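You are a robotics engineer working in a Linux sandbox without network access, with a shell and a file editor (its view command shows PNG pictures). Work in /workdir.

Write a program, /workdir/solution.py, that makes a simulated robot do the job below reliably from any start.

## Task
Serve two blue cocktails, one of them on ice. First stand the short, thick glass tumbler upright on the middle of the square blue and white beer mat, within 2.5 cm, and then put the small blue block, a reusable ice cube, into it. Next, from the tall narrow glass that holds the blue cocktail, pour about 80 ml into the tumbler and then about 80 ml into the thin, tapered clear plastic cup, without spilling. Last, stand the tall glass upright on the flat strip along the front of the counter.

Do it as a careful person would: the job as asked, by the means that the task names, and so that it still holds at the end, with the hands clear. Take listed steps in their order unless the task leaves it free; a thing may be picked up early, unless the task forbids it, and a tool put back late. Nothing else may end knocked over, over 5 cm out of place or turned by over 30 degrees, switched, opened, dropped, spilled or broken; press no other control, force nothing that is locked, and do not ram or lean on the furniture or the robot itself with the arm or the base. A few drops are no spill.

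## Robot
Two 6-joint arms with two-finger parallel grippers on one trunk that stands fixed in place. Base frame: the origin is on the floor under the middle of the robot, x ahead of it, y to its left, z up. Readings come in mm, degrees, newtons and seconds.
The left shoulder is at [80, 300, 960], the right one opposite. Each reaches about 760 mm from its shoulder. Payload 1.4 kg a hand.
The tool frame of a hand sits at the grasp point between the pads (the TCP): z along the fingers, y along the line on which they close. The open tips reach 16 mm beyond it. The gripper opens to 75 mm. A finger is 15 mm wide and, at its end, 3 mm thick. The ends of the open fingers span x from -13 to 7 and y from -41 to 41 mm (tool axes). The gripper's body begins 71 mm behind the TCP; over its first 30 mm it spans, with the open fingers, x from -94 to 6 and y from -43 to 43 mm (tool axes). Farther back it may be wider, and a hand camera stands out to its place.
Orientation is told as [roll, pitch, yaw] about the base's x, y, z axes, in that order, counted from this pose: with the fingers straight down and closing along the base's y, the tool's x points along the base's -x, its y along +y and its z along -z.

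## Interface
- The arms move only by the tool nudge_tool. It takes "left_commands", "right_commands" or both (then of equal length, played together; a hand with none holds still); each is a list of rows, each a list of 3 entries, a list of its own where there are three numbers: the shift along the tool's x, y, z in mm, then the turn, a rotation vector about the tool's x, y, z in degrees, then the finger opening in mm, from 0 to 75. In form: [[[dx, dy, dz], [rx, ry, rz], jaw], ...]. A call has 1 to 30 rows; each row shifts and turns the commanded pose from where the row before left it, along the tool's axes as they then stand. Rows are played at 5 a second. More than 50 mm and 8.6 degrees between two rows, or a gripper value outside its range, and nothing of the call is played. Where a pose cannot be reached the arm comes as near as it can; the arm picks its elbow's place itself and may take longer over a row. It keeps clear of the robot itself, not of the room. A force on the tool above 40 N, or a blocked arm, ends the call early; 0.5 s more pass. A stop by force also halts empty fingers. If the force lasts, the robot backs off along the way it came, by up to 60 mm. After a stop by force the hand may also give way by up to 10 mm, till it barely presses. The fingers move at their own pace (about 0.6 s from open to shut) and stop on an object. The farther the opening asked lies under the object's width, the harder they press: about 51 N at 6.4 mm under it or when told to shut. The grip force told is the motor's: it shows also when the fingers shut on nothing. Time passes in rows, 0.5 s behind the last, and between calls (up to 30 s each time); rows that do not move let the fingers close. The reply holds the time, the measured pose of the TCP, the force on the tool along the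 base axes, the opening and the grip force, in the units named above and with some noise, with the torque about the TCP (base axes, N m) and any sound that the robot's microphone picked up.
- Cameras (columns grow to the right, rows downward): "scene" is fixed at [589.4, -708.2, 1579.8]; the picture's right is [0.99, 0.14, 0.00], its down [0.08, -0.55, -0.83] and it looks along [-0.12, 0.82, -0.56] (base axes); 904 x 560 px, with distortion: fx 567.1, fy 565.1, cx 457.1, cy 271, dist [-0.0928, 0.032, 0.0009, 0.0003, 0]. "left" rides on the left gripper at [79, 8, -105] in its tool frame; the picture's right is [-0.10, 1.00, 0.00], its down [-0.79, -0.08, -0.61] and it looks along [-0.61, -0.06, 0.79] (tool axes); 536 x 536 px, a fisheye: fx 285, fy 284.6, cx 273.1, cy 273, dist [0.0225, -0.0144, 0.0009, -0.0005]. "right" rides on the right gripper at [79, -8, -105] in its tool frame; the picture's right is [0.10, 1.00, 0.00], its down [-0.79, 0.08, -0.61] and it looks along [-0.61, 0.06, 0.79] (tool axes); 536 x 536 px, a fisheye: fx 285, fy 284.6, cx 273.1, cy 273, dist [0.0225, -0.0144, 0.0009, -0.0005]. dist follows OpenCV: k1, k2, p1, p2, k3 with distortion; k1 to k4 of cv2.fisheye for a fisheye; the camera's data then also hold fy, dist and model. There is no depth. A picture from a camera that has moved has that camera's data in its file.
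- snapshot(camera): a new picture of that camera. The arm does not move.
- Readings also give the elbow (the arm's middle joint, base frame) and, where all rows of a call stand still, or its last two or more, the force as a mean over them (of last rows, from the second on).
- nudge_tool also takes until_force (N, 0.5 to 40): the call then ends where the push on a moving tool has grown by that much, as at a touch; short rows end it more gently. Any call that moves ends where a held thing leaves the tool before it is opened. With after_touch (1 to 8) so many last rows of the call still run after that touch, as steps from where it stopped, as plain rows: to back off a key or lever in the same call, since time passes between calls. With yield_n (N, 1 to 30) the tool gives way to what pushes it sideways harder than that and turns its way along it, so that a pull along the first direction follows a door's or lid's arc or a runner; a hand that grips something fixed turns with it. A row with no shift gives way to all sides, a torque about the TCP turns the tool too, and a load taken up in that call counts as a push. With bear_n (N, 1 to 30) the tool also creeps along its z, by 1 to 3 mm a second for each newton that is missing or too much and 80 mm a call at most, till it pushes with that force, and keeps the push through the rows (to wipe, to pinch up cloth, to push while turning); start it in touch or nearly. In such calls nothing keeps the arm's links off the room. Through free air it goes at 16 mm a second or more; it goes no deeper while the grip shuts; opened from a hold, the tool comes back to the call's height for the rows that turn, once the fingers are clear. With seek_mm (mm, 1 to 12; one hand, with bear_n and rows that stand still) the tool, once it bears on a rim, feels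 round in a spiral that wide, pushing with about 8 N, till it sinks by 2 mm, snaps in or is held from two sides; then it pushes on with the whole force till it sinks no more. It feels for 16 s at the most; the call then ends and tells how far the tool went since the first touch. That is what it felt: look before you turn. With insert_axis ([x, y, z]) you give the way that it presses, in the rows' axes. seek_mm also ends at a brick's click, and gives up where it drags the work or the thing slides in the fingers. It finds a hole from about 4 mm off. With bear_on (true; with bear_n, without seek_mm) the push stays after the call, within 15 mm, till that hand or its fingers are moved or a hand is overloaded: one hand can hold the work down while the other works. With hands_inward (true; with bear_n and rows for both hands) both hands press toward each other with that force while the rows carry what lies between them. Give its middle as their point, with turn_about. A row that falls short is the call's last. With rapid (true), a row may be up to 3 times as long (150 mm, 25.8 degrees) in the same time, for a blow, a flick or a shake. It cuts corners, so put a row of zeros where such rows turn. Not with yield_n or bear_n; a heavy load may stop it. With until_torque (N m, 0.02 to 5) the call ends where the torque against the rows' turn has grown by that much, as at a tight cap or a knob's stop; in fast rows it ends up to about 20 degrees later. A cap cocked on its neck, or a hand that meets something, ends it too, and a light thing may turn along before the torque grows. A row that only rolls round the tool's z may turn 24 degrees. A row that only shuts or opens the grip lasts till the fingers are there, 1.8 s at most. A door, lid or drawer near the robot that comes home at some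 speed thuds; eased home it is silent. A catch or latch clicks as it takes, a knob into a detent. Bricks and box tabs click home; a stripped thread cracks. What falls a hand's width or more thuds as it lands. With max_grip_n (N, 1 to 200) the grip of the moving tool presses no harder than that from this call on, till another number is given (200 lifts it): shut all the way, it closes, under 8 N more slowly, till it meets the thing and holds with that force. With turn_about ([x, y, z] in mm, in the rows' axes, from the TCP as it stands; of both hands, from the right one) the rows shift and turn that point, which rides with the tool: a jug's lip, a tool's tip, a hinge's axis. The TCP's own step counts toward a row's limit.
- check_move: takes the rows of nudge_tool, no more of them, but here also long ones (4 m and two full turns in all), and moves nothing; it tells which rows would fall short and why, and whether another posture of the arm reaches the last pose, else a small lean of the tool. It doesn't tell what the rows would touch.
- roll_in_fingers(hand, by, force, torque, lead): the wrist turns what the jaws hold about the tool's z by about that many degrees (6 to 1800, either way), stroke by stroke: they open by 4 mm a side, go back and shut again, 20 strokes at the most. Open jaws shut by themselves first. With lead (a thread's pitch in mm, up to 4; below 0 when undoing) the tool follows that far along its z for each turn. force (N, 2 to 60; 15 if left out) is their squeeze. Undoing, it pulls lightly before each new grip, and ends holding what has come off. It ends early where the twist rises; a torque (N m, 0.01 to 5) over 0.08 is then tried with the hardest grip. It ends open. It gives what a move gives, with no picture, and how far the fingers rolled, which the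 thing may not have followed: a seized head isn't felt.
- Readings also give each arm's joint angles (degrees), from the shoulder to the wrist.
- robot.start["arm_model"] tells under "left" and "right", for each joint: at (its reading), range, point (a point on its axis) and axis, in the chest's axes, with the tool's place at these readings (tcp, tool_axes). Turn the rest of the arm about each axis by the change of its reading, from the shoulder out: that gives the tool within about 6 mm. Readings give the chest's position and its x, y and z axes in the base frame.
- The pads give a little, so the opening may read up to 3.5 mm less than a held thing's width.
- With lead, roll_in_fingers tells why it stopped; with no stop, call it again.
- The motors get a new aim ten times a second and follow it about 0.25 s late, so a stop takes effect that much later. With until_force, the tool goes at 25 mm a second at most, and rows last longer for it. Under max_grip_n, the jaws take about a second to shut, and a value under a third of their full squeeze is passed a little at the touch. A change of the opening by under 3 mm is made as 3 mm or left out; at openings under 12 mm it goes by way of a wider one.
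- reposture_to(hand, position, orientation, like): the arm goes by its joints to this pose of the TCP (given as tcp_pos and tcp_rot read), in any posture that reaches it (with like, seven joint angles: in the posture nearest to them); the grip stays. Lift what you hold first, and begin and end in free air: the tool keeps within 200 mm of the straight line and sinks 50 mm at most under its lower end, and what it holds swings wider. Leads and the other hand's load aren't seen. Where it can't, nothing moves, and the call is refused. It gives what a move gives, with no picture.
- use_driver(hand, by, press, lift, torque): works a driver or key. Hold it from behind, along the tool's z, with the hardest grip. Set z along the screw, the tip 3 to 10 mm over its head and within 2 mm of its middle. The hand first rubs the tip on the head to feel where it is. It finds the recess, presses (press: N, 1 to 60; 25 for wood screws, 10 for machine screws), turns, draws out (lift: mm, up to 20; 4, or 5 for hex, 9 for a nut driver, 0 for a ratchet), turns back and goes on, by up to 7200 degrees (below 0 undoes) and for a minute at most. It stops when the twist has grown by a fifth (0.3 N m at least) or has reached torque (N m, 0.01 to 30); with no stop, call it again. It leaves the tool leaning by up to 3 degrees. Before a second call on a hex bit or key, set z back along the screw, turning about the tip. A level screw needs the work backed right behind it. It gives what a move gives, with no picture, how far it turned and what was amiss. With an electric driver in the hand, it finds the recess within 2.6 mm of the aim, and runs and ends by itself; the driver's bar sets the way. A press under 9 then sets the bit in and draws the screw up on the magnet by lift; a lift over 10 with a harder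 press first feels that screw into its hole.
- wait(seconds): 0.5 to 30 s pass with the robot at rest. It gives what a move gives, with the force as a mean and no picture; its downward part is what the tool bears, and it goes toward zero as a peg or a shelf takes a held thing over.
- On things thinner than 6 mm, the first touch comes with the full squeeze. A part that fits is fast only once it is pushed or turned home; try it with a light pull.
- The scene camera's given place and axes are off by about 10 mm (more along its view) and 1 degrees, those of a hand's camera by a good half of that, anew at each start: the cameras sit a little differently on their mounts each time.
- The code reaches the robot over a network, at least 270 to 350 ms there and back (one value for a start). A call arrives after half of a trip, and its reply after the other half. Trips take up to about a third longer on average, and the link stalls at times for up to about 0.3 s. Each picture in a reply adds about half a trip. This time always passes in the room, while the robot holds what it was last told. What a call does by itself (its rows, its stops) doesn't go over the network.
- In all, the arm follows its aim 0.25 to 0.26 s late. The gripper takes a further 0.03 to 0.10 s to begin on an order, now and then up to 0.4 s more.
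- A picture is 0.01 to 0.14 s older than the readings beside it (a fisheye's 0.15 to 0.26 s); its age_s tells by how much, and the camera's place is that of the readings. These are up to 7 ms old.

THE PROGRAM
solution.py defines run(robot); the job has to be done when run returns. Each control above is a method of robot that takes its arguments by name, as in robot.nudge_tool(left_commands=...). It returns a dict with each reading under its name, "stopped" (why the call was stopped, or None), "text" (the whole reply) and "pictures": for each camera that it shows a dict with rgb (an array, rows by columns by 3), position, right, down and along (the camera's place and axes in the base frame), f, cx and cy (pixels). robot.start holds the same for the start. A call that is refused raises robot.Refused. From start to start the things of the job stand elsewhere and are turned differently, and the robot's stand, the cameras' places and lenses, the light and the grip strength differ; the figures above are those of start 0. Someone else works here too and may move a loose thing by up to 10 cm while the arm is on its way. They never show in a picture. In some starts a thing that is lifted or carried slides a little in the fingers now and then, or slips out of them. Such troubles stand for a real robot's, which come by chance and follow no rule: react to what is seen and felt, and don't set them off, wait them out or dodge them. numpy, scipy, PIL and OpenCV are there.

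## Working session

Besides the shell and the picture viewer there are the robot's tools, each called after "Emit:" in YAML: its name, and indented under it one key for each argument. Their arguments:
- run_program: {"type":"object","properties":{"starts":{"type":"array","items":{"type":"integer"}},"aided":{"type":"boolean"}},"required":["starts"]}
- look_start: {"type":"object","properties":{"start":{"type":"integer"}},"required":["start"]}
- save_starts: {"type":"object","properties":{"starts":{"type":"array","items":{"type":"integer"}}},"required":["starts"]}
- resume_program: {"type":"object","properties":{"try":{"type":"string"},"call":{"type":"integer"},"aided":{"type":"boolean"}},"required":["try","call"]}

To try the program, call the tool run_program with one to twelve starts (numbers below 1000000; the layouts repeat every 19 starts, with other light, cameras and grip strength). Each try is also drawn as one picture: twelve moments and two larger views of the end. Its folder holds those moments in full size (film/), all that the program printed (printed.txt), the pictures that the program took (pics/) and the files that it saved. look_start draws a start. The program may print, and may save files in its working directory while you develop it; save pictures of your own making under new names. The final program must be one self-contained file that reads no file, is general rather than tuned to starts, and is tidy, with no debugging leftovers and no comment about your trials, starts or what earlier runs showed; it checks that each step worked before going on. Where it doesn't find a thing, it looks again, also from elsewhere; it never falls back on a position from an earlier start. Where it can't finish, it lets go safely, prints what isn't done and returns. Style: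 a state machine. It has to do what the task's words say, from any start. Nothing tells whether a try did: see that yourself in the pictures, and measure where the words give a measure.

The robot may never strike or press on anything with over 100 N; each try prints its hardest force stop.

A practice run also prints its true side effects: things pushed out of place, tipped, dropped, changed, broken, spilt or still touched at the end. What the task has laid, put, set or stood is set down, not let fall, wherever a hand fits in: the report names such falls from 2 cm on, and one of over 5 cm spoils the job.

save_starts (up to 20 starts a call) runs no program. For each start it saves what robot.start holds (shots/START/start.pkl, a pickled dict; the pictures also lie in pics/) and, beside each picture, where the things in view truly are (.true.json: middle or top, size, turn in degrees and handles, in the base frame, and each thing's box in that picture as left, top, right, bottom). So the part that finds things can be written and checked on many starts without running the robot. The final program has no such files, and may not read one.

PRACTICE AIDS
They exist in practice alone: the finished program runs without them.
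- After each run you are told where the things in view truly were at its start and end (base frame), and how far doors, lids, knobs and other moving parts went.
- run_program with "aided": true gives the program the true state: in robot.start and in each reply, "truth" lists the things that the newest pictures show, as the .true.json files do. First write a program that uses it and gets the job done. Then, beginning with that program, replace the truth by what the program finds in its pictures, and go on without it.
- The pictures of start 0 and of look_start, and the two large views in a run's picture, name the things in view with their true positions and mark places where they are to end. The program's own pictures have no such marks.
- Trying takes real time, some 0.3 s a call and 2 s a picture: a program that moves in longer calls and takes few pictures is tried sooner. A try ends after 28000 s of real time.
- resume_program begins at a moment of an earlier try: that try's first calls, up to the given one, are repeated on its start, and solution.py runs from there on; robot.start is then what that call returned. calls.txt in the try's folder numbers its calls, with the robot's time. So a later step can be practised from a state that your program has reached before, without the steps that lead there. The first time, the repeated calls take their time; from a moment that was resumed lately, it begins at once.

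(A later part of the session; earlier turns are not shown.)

View /tmp/a.png

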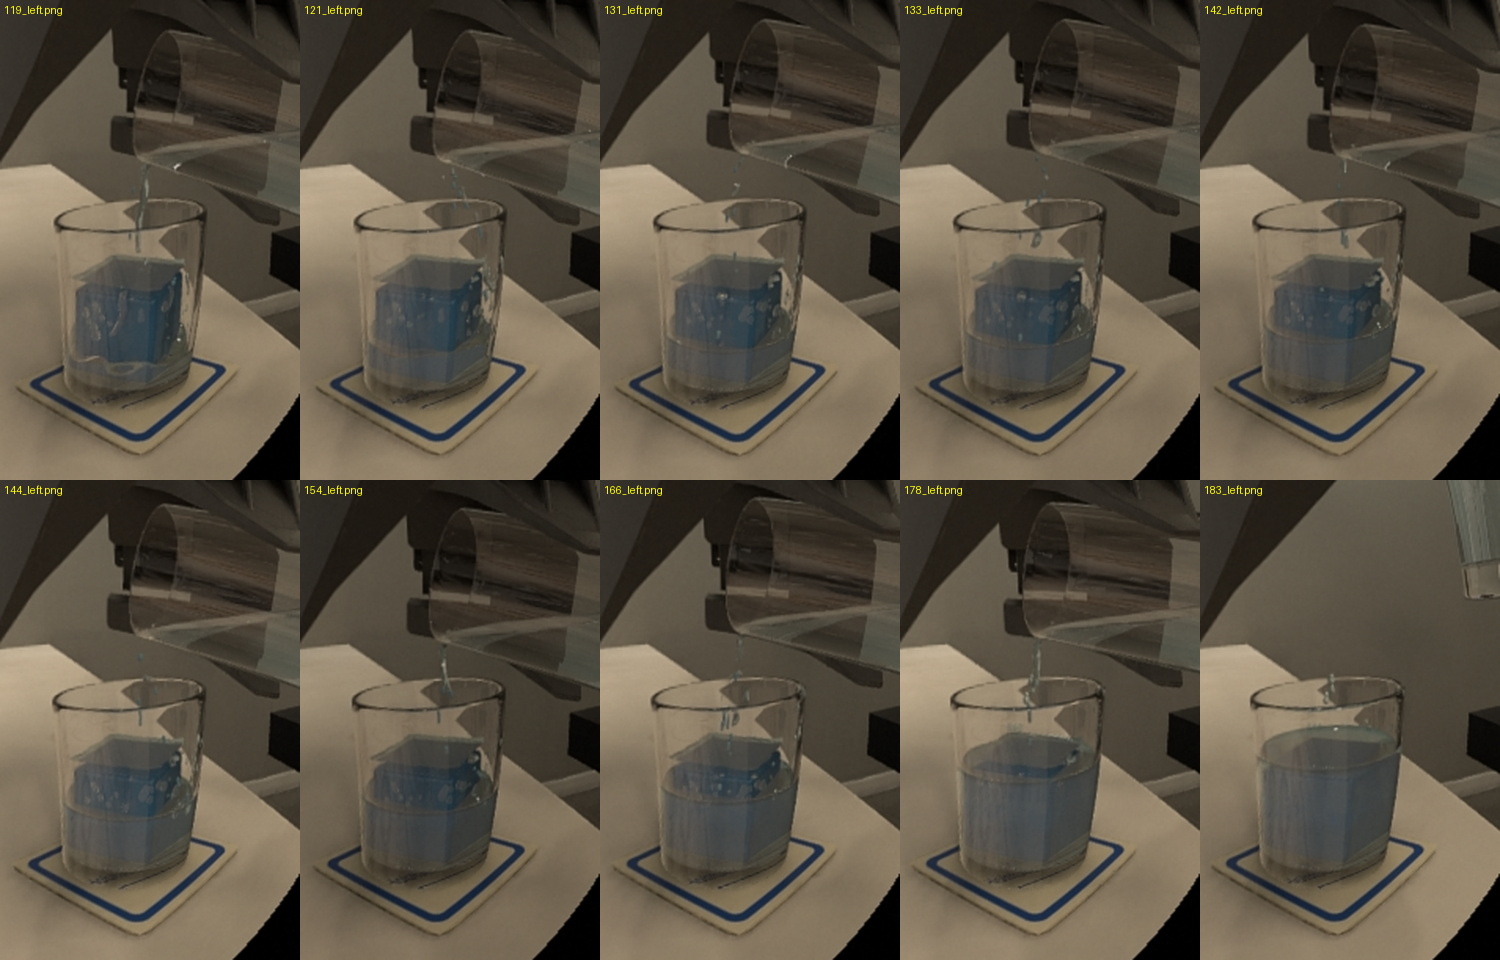

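```bash
cd /workdir && grep -n "^TUMBLER\|^CUP\|^GLASS \|^GLASS=\|^GLASS,\|^SHAPES" -A1 src/c_shapes.py | cut -c1-170; python3 - <<'E'
import numpy as np, pickle, glob
def clear(f,h,t,R=40.):
    t=np.radians(t); ax=np.array([np.sin(t),0,np.cos(t)]); n=np.array([np.cos(t),0,-np.sin(t)])
    lip=np.array([f,0,h]); top=lip-31.3*n; a=np.linspace(0,2*np.pi,180); P=np.stack([R*np.cos(a),R*np.sin(a),0*a],1)-top
    s=P@ax; r=np.linalg.norm(P-s[:,None]*ax,axis=1); dr=np.maximum(r-31,0); ds=np.maximum(np.maximum(s,-150-s),0)
    return np.hypot(dr,ds).min()
T=np.array([0,10,20,30,36,42,48,55,60,65,70,75,80,85])
for name,(ft,fv,ht,hv) in dict(old=([0,42],[-75,-11],[0,42,55,70,80],[195,58,44,33,28]),new=([0,42,55],[-75,-8,5],[0,42,55,70,80],[195,63,55,38,29])).items():
    for rim,R in ((92,40),(70,39)):
        F=np.interp(T,ft,fv); H=np.maximum(np.interp(T,ht,hv),25+150*np.cos(np.radians(T))-rim)
        print(name,rim,'h',H.round().astype(int),'clear',np.array([clear(f,h,t,R) for f,h,t in zip(F,H,T)]).round().astype(int))
for r in sorted(glob.glob('runs/019_*')):
    L=pickle.load(open(r+'/log.pkl','rb'))
    print(r[-4:],[(round(d['right_grip_width']-d['hands']['right']['load'][4],1)) for d in L if d['call']=='snapshot' and 'tip_glass' in d['tag']])
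E
```

```text
167:TUMBLER = Vessel(radius=40.0, height=92.0, ring=38.8, line_width=2.8, contrast=0.15, weight=2.6)
168:TUMBLER_FLOOR = Vessel(radius=33.0, height=9.0, ring=32.3, line_width=2.0, contrast=0.15, lowest_view=5.0)
169:GLASS = Vessel(radius=32.0, height=150.0, ring=31.0, line_width=2.0, contrast=0.15, weight=5.2)
170:CUP, MAT, CUBE = Cup(), Mat(), Cube()
171:SHAPES = {"mat": MAT, "cube": CUBE, "glass": GLASS, "tumbler": TUMBLER, "cup": CUP}
172-
old 92 h [195 162 130  97  78  58  52  44  40  37  33  30  28  28] clear [57 48 49 40 30 18 19 20 21 21 21 22 23 26]
old 70 h [195 162 130  97  78  66  55  44  40  37  33  30  28  28] clear [58 49 50 40 31 24 23 20 21 22 22 23 23 26]
new 92 h [195 164 132 101  82  63  59  55  49  44  38  34  29  29] clear [57 48 48 40 30 19 19 20 21 21 21 21 21 25]
new 70 h [195 164 132 101  82  66  59  55  49  44  38  34  29  29] clear [58 49 49 40 31 22 20 20 21 21 21 21 21 25]Traceback (most recent call last):
  File "<stdin>", line 14, in <module>
KeyError: 'right_grip_width'
```

```bash
cd /workdir && python3 - <<'E'
import numpy as np, pickle, glob
for r in sorted(glob.glob('runs/019_*')):
    L=pickle.load(open(r+'/log.pkl','rb'))
    print(r[-4:],[(round(a['right_grip_width']-d['hands']['right']['load'][4],1)) for a,d in zip(L,L[1:]) if d['call']=='snapshot' and 'tip_glass' in d['tag']])
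p='src/h_plan.py'; s=open(p).read()
old=s[s.index('        """The tool\'s poses for some tilts.'):s.index('        upright = load.upright(self.azimuth)')]
new='''        """The tool's poses for some tilts. The lip goes past the vessel's middle, as a thin stream curls back."""
        rim, ahead, angles = world.top(self.target), heading(self.direction), np.radians(tilts)
        forward = np.interp(tilts, [0, 42, 55], [-75, -8, 6])
        height = np.maximum(np.interp(tilts, [0, 42, 55, 70, 80], [195, 63, 55, 38, 29]),
                            COUNTER + 25 + GLASS.height * np.cos(angles) - rim[2])
'''
s=s.replace(old,new); open(p,'w').write(s)
p='src/j_crew.py'; s=open(p).read()
s=s.replace('def find_seat(self, view):','def find_seat(self, view, least=0.53):').replace('''        if score > 0.53:
            hand.load, hand.centre = load, load.centre()
        return score > 0.53''','''        if score > least:
            hand.load, hand.centre = load, load.centre()
        return score > least''')
open(p,'w').write(s)
p='src/k_job.py'; s=open(p).read()
old='''            sweep(tilt, 4.0, weight=glass_weight(self.volume - portion))
            hand.reading = self.robot.wait(seconds=2.0)
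'''
new='''            crew.find_seat(hand.look(), 0.62)
            if not hand.holds_badly():
                sweep(tilt, 4.0, weight=glass_weight(self.volume - portion))
                hand.reading = self.robot.wait(seconds=2.0)
'''
assert old in s
s=s.replace(old,new).replace('''        """Tips the glass briskly to the brink, slowly on and back. The first pour stays well short of a serving."""
''','''        """Tips the glass briskly to the brink, checks its seat there, then tips it slowly on and back.

        The first pour into a vessel stays well short of a serving.
        """
''')
open(p,'w').write(s)
s=open('dev/e9.py').read()
a=s.index("        for portion in (40"); b=s.index("        job.served = {'tumbler': 80")
s=s[:a]+'''        for target, portions in (('tumbler', (72, 5, 10)), ('cup', (60, 5, 15))):
          if target == 'cup':
            crew.hand = left; crew.park(); crew.hand = hand
            job.served = {'tumbler': 80, 'cup': 0}; job.aim_pour(); job.gauge_glass()
            best = watch_pose(job, left, hand, job.world.top('cup'), job.pour.direction); say('watch', best and best[3:], job.pour.direction)
            if best: crew.hand = left; crew.go((best[1], best[2])); crew.hand = hand
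          say('PIX', left.pixels((job.world.top(target) - left.pose()[0]) @ left.pose()[1]))
          for portion in portions:
            crew.go(job.beside_vessel()); trim = hand.trim
            tilt = brimming_tilt(job.volume - portion) + job.lag
            sweep(brimming_tilt(job.volume) + job.lag - 6, 22.0)
            hand.settle(3.0, 1.0, tries=2)
            sweep(tilt, 4.0, weight=glass_weight(job.volume - portion))
            for k in range(4): shot('pour %d' % portion)
            job.tipped = hand.load.tilt(hand.pose()[1])
            sweep(0, 25.0, trim=trim)
            job.served[target] = 0; job.gauge_glass()
'''+s[b:]
open('dev/e9.py','w').write(s)
E
sed -i 's/def seat(c,v):/def seat(c,v,*a):/' dev/fuzz.py; dev/mk.sh e9
```

```text
6006 [0.0, 0.0, -0.3, -1.0]
6008 [0.0, 0.0, 0.0, 0.0]
6014 [-0.6, -0.9, -0.9, -1.3, -1.9]
6015 [0.3, 0.3, 0.3, 0.0, 0.0]
```

Emit:
run_program:
  starts: [6020]

```text
start 6020: the program ran to its end; ended at 367 s after 163 calls; force stops 0; side effects: none; picture: runs/022_start6020/film.png
truly, at the start (base frame, mm): tumbler middle [602.0, 145.0, 946.0], turned -146.0 degrees; beer mat middle [458.0, -142.0, 901.0], turned -89.0 degrees; small block middle [498.0, 82.0, 922.0], turned 57.0 degrees; tall glass middle [600.0, -247.0, 975.0], turned -127.0 degrees; plastic cup middle [700.0, -105.0, 933.0], turned -90.0 degrees; counter front strip top [510.0, 300.0, 900.0], turned -90.0 degrees; sixth lane key middle [403.0, -348.0, 775.0], slid to -0.0 (shut 0.0, open 5.0); third lane key middle [403.0, 386.0, 775.0], slid to -0.0 (shut 0.0, open 5.0); fourth lane key middle [403.0, 143.0, 775.0], slid to -0.0 (shut 0.0, open 5.0); fifth lane key middle [403.0, -105.0, 775.0], slid to -0.0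 (shut 0.0, open 5.0); second lane key middle [403.0, 621.0, 775.0], slid to -0.0 (shut 0.0, open 5.0); fifth cup carrier middle [701.0, -105.0, 886.0], slid to 334.8 (shut 0.0, open 335.0)
truly, at the end (base frame, mm): tumbler middle [459.0, -144.0, 948.0], turned 157.0 degrees; beer mat middle [458.0, -142.0, 901.0], turned -89.0 degrees; tall glass middle [562.0, -302.0, 975.0], turned -125.0 degrees; plastic cup middle [700.0, -103.0, 933.0], turned -90.0 degrees; counter front strip top [510.0, 300.0, 900.0], turned -90.0 degrees; fifth cup carrier middle [701.0, -105.0, 886.0], slid to 334.8 (shut 0.0, open 335.0)
truly, parts that move: sixth lane key slides from 0 (shut) to 5 (open) mm: -0 at the start, -0 to -0 on the way, -0 at the end; third lane key slides from 0 (shut) to 5 (open) mm: -0 at the start, -0 to -0 on the way, -0 at the end; fourth lane key slides from 0 (shut) to 5 (open) mm: -0 at the start, -0 to -0 on the way, -0 at the end; fifth lane key slides from 0 (shut) to 5 (open) mm: -0 at the start, -0 to -0 on the way, -0 at the end; second lane key slides from 0 (shut) to 5 (open) mm: -0 at the start, -0 to -0 on the way, -0 at the end; fifth cup carrier slides from 0 (shut) to 335 (open) mm: 334.8 at the start, 334.8 to 334.8 on the way, 334.8 at the end; fourth cup carrier slides from 0 (shut) to 319 (open) mm: 0 at the start, 0 to 0 on the way, 0 at the end; sixth cup carrier slides from 0 (shut) to 377 (open) mm: 0 at the start, 0 to 0 on the way, 0 at the end
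```

```bash
cd /workdir && cp /tmp/sol_018.py solution.py; grep -E "watch|direction|PIX|GAUGE|Trace" runs/022_start6020/notes.txt | cut -c1-50 | tr '\n' ';'; cat > dev/side.py <<'E'
from PIL import Image, ImageDraw
import glob,re,sys
run=sys.argv[1]
px=[[float(x) for x in re.findall(r'[-\d.]+',l.split('PIX')[1])] for l in open(run+'/notes.txt') if 'PIX' in l]
fs=sorted(glob.glob(run+'/pics/*left.png'))[-24:]
pick=[0,1,2,3,5,9]; W=Image.new('RGB',(6*260,2*390))
for row in range(2):
    u,v=535-px[row][0],535-px[row][1]
    for i,k in enumerate(pick):
        f=fs[12*row+k]; im=Image.open(f).convert('RGB').rotate(180).crop((int(u-75),int(v-105),int(u+75),int(v+120))).resize((260,390),Image.LANCZOS); ImageDraw.Draw(im).text((4,4),f[-12:],fill=(255,255,0)); W.paste(im,(260*i,390*row))
W.save('/tmp/a.png')
E
python3 dev/side.py runs/022_start6020
```

```text
#88 t186   GAUGE V 195.9 {'tumbler': 0.0, 'cup': 0;#88 t186 direction -46.97946217965269 azimuth 21.0;#88 t186 watch (-100, -55, 220, 55, 40);#89 t193 PIX [ 84.7 221.4];#99 t215   GAUGE V 123.0 {'tumbler': np.float64(72;#109 t236   GAUGE V 109.8 {'tumbler': np.float64(1;#119 t256   GAUGE V 104.2 {'tumbler': np.float64(5;#124 t272   GAUGE V 104.8 {'tumbler': 80, 'cup': 0;#124 t272 watch (-40, 5, 300, 55, 40) 84.643343824;#125 t279 PIX [ 81.3 233.5];#134 t299   GAUGE V 44.9 {'tumbler': 80, 'cup': np;#143 t318   GAUGE V 38.9 {'tumbler': 80, 'cup': np;#152 t338   GAUGE V 23.8 {'tumbler': 80, 'cup': np;
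```

View /tmp/a.png

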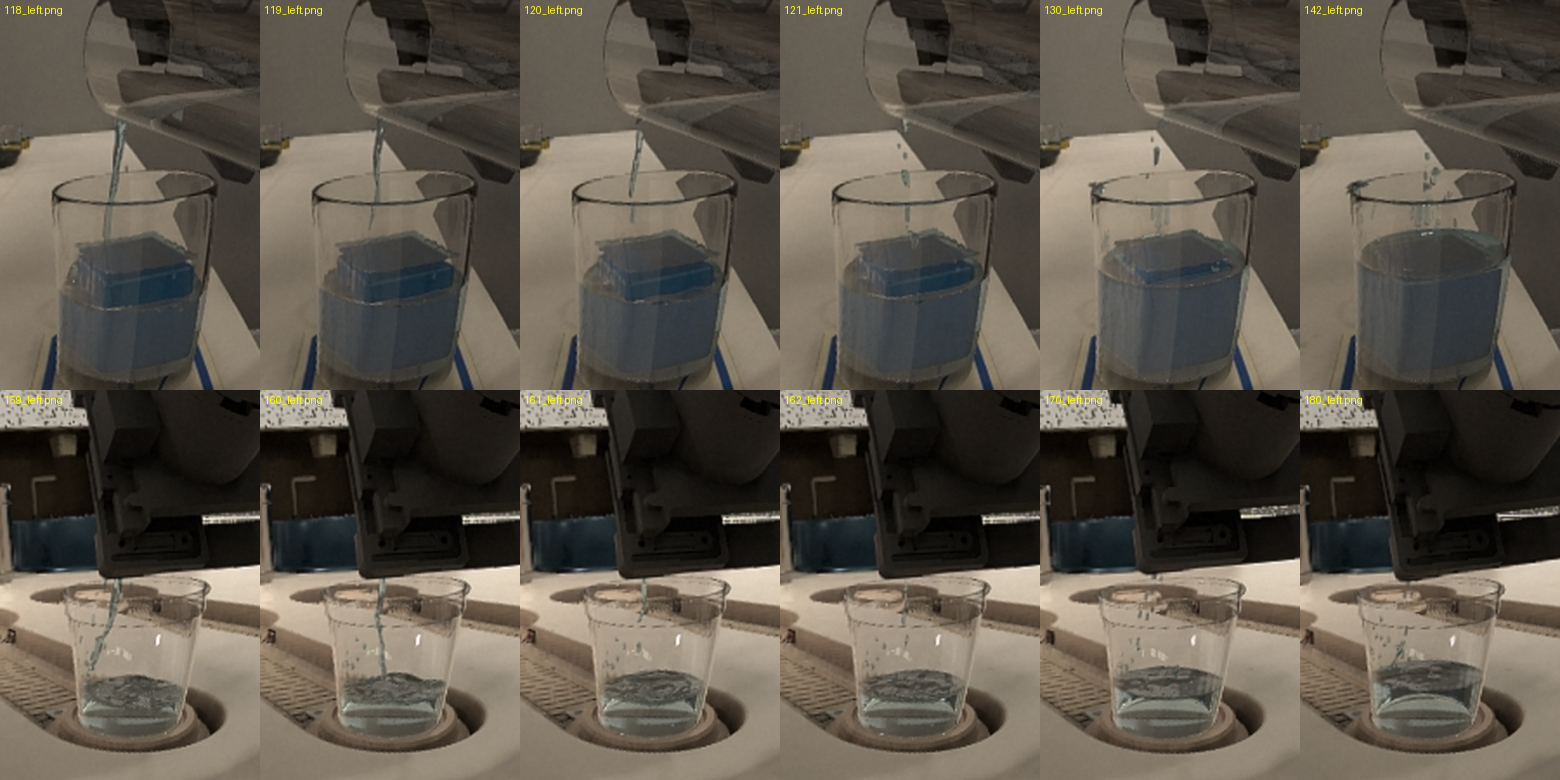

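```bash
cd /workdir && python3 - <<'E'
p='src/h_plan.py'; s=open(p).read()
s=s.replace("The lip goes past the vessel's middle, as a thin stream curls back.","The lip comes over the vessel's middle and stays clear of its rim.")
s=s.replace("np.interp(tilts, [0, 42, 55], [-75, -8, 6])","np.interp(tilts, [0, 42, 55], [-75, -10, 0])").replace("[195, 63, 55, 38, 29]","[195, 61, 51, 36, 29]")
open(p,'w').write(s)
E
cd dev; (timeout 500 python3 fuzz.py 0 80 > /tmp/f1.txt 2>&1 &) ; timeout 500 python3 fuzz.py 80 160 > /tmp/f2.txt 2>&1; sleep 15; pgrep -f fuzz.py; cat /tmp/f1.txt /tmp/f2.txt | cut -c1-220; sed -n 36,60p fake.py | cut -c1-220
```

```text
12 69 FAIL 37 True None 0 {'tumbler': 75, 'cup': 96} events 2 setbacks 1 ['the glass slipped out']
    def observe(c,wanted=None):
        r.pics+=1; f=set(); p,A=c.hand.pose()
        for n in list(W.places):
            a,b,e=c.planner.sights(c.hand,p[None],A[None],n,W.places[n])
            if n==wanted or a>.6 and b<450 and e>m.SHAPES[n].lowest_view: f.add(n); see(n)
            if n==wanted and verbose: print('   look',n,a,b,e)
        W.confirmed|=f; return None,f
    m.Crew.glance=glance; m.Crew.observe=observe; m.Hand.calibrate=lambda h:True; m.Hand.look=lambda h:None
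    m.Shape.candidates=lambda sh,*a:[TR[n] for n in TR if m.SHAPES[n] is sh]; m.Cube.candidates=m.Shape.candidates
    m.Crew.sightings=lambda *a:[]; m.Crew.accept=lambda c,v,n,*a:(see(n),True)[1]
    V=[200]; m.Crew.find_seat=lambda *a:True; m.Hand.in_tool_axes=lambda *a:None
    class CU:
        def __init__(s,v): pass
        def locate(s,l,*a): return l,1
        def volume(s,l,*a):
            if J.tipped is not None: V[0]=min(V[0],m.capacity(J.tipped-2.5))
            return V[0],1
    m.CloseUp=CU; m.fit=lambda *a:m.Sighting(0,0,0,1)
    def ice(j): j.iced=True; return j.choose()
    m.Job.check_ice=ice; SB=[]; rec=m.Job.recover
    m.Job.recover=lambda j:(SB.append(1),rec(j))[1]
    mv=m.Hand.move
    def mv2(h,*a,**k):
        mv(h,*a,**k); r.r[h.name+'_tcp_pos']=h.aim[0]; r.r[h.name+'_tcp_rot']=Ro.from_matrix(h.aim[1]@m.FINGERS_DOWN).as_euler('xyz',degrees=True)
    m.Hand.move=mv2
```

```bash
cd /workdir/dev && V=1 python3 fuzz.py 69 70 | cut -c1-900; timeout 280 python3 fake.py 1 2>&1 | cut -c1-150 | tail -20
```

```text
12 69 FAIL 37 True None 0 {'tumbler': 75, 'cup': 96} events 2 setbacks 1 ['the glass slipped out']
prepare; survey; take_tumbler; place_tumbler; take_cube; lower_cube; check_ice; take_glass; aim_pour; gauge_glass; tip_glass 200 202 1.9; gauge_glass; aim_pour; gauge_glass; tip_glass 156 158 2.2; gauge_glass; aim_pour; gauge_glass;   ! slid glass; stand_glass 125 127 2.5; take_glass; aim_pour; gauge_glass; tip_glass 125 125 2.5; gauge_glass; aim_pour; gauge_glass; tip_glass 72 72 2.6;   ! slip glass; Setback: the glass slipped out; recover; survey; take_glass; gauge_glass; aim_pour; gauge_glass; tip_glass 72 68 4.6; gauge_glass; stand_glass 29 29 3.3; finish; Poured into the tumbler: 75 ml; Poured into the cup: 96 ml;  ['slid glass', 'slip glass']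 {'mat': array([ 497., -107.,  900.,  -93.]), 'cube': array([ 497., -107.,  900.,  146.]), 'glass': array([ 495., -330.,  900.,    2.]), 'tumbler': array([ 497., -107.,  900.,  -11.]), 'cup': array([ 700., -255.,  895.,  -90.])}
Poured into the cup: 80 ml
12 t 229 pics 32 cpu 3.0 ['tumbler:l44', 'cube:r30', 'fall 19', 'glass:r75'] setbacks 0 {'tumbler': 78, 'cup': 80} 
Poured into the tumbler: 78 ml
Poured into the cup: 80 ml
13 t 226 pics 32 cpu 2.4 ['tumbler:l48', 'cube:l35', 'fall 21', 'glass:r75'] setbacks 0 {'tumbler': 78, 'cup': 80} 
Poured into the tumbler: 78 ml
Poured into the cup: 80 ml
14 t 226 pics 32 cpu 2.7 ['tumbler:l44', 'cube:l40', 'fall 23', 'glass:r75'] setbacks 0 {'tumbler': 78, 'cup': 80} 
Poured into the tumbler: 78 ml
Poured into the cup: 80 ml
15 t 258 pics 34 cpu 3.0 ['tumbler:l51', 'glass:l75', 'cube:l52', 'fall 28', 'glass:r75'] setbacks 0 {'tumbler': 78, 'cup': 80} 
Poured into the tumbler: 78 ml
Poured into the cup: 80 ml
16 t 235 pics 32 cpu 2.3 ['tumbler:l48', 'cube:r44', 'fall 24', 'glass:r75'] setbacks 0 {'tumbler': 78, 'cup': 80} 
Poured into the tumbler: 78 ml
Poured into the cup: 80 ml
17 t 224 pics 32 cpu 2.5 ['tumbler:r48', 'cube:r17', 'fall 15', 'glass:r75'] setbacks 0 {'tumbler': 78, 'cup': 80} 
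Poured into the tumbler: 78 ml
Poured into the cup: 80 ml
18 t 216 pics 32 cpu 2.2 ['tumbler:r57', 'cube:r52', 'fall 28', 'glass:r75'] setbacks 0 {'tumbler': 78, 'cup': 80} 
```

```bash
cd /workdir && python3 - <<'E'
p='src/k_job.py'; s=open(p).read()
old="            trust = 0.6 if np.linalg.norm(turn_vector(seat.T @ hand.load.axes)) < 1 else 0.2\n"
new="            trust = np.interp(np.linalg.norm(turn_vector(seat.T @ hand.load.axes)), [0.8, 2.2], [0.6, 0])\n"
assert old in s; open(p,'w').write(s.replace(old,new))
E
cat src/*.py > /tmp/sol_023.py; dev/mk.sh e6; python3 -c "print([(s,s%19) for s in (7011,7012,7014,7015,7017,7019,7020,7023,7024,7026,7027,7028)])"
```

```text
[(7011, 0), (7012, 1), (7014, 3), (7015, 4), (7017, 6), (7019, 8), (7020, 9), (7023, 12), (7024, 13), (7026, 15), (7027, 16), (7028, 17)]
```

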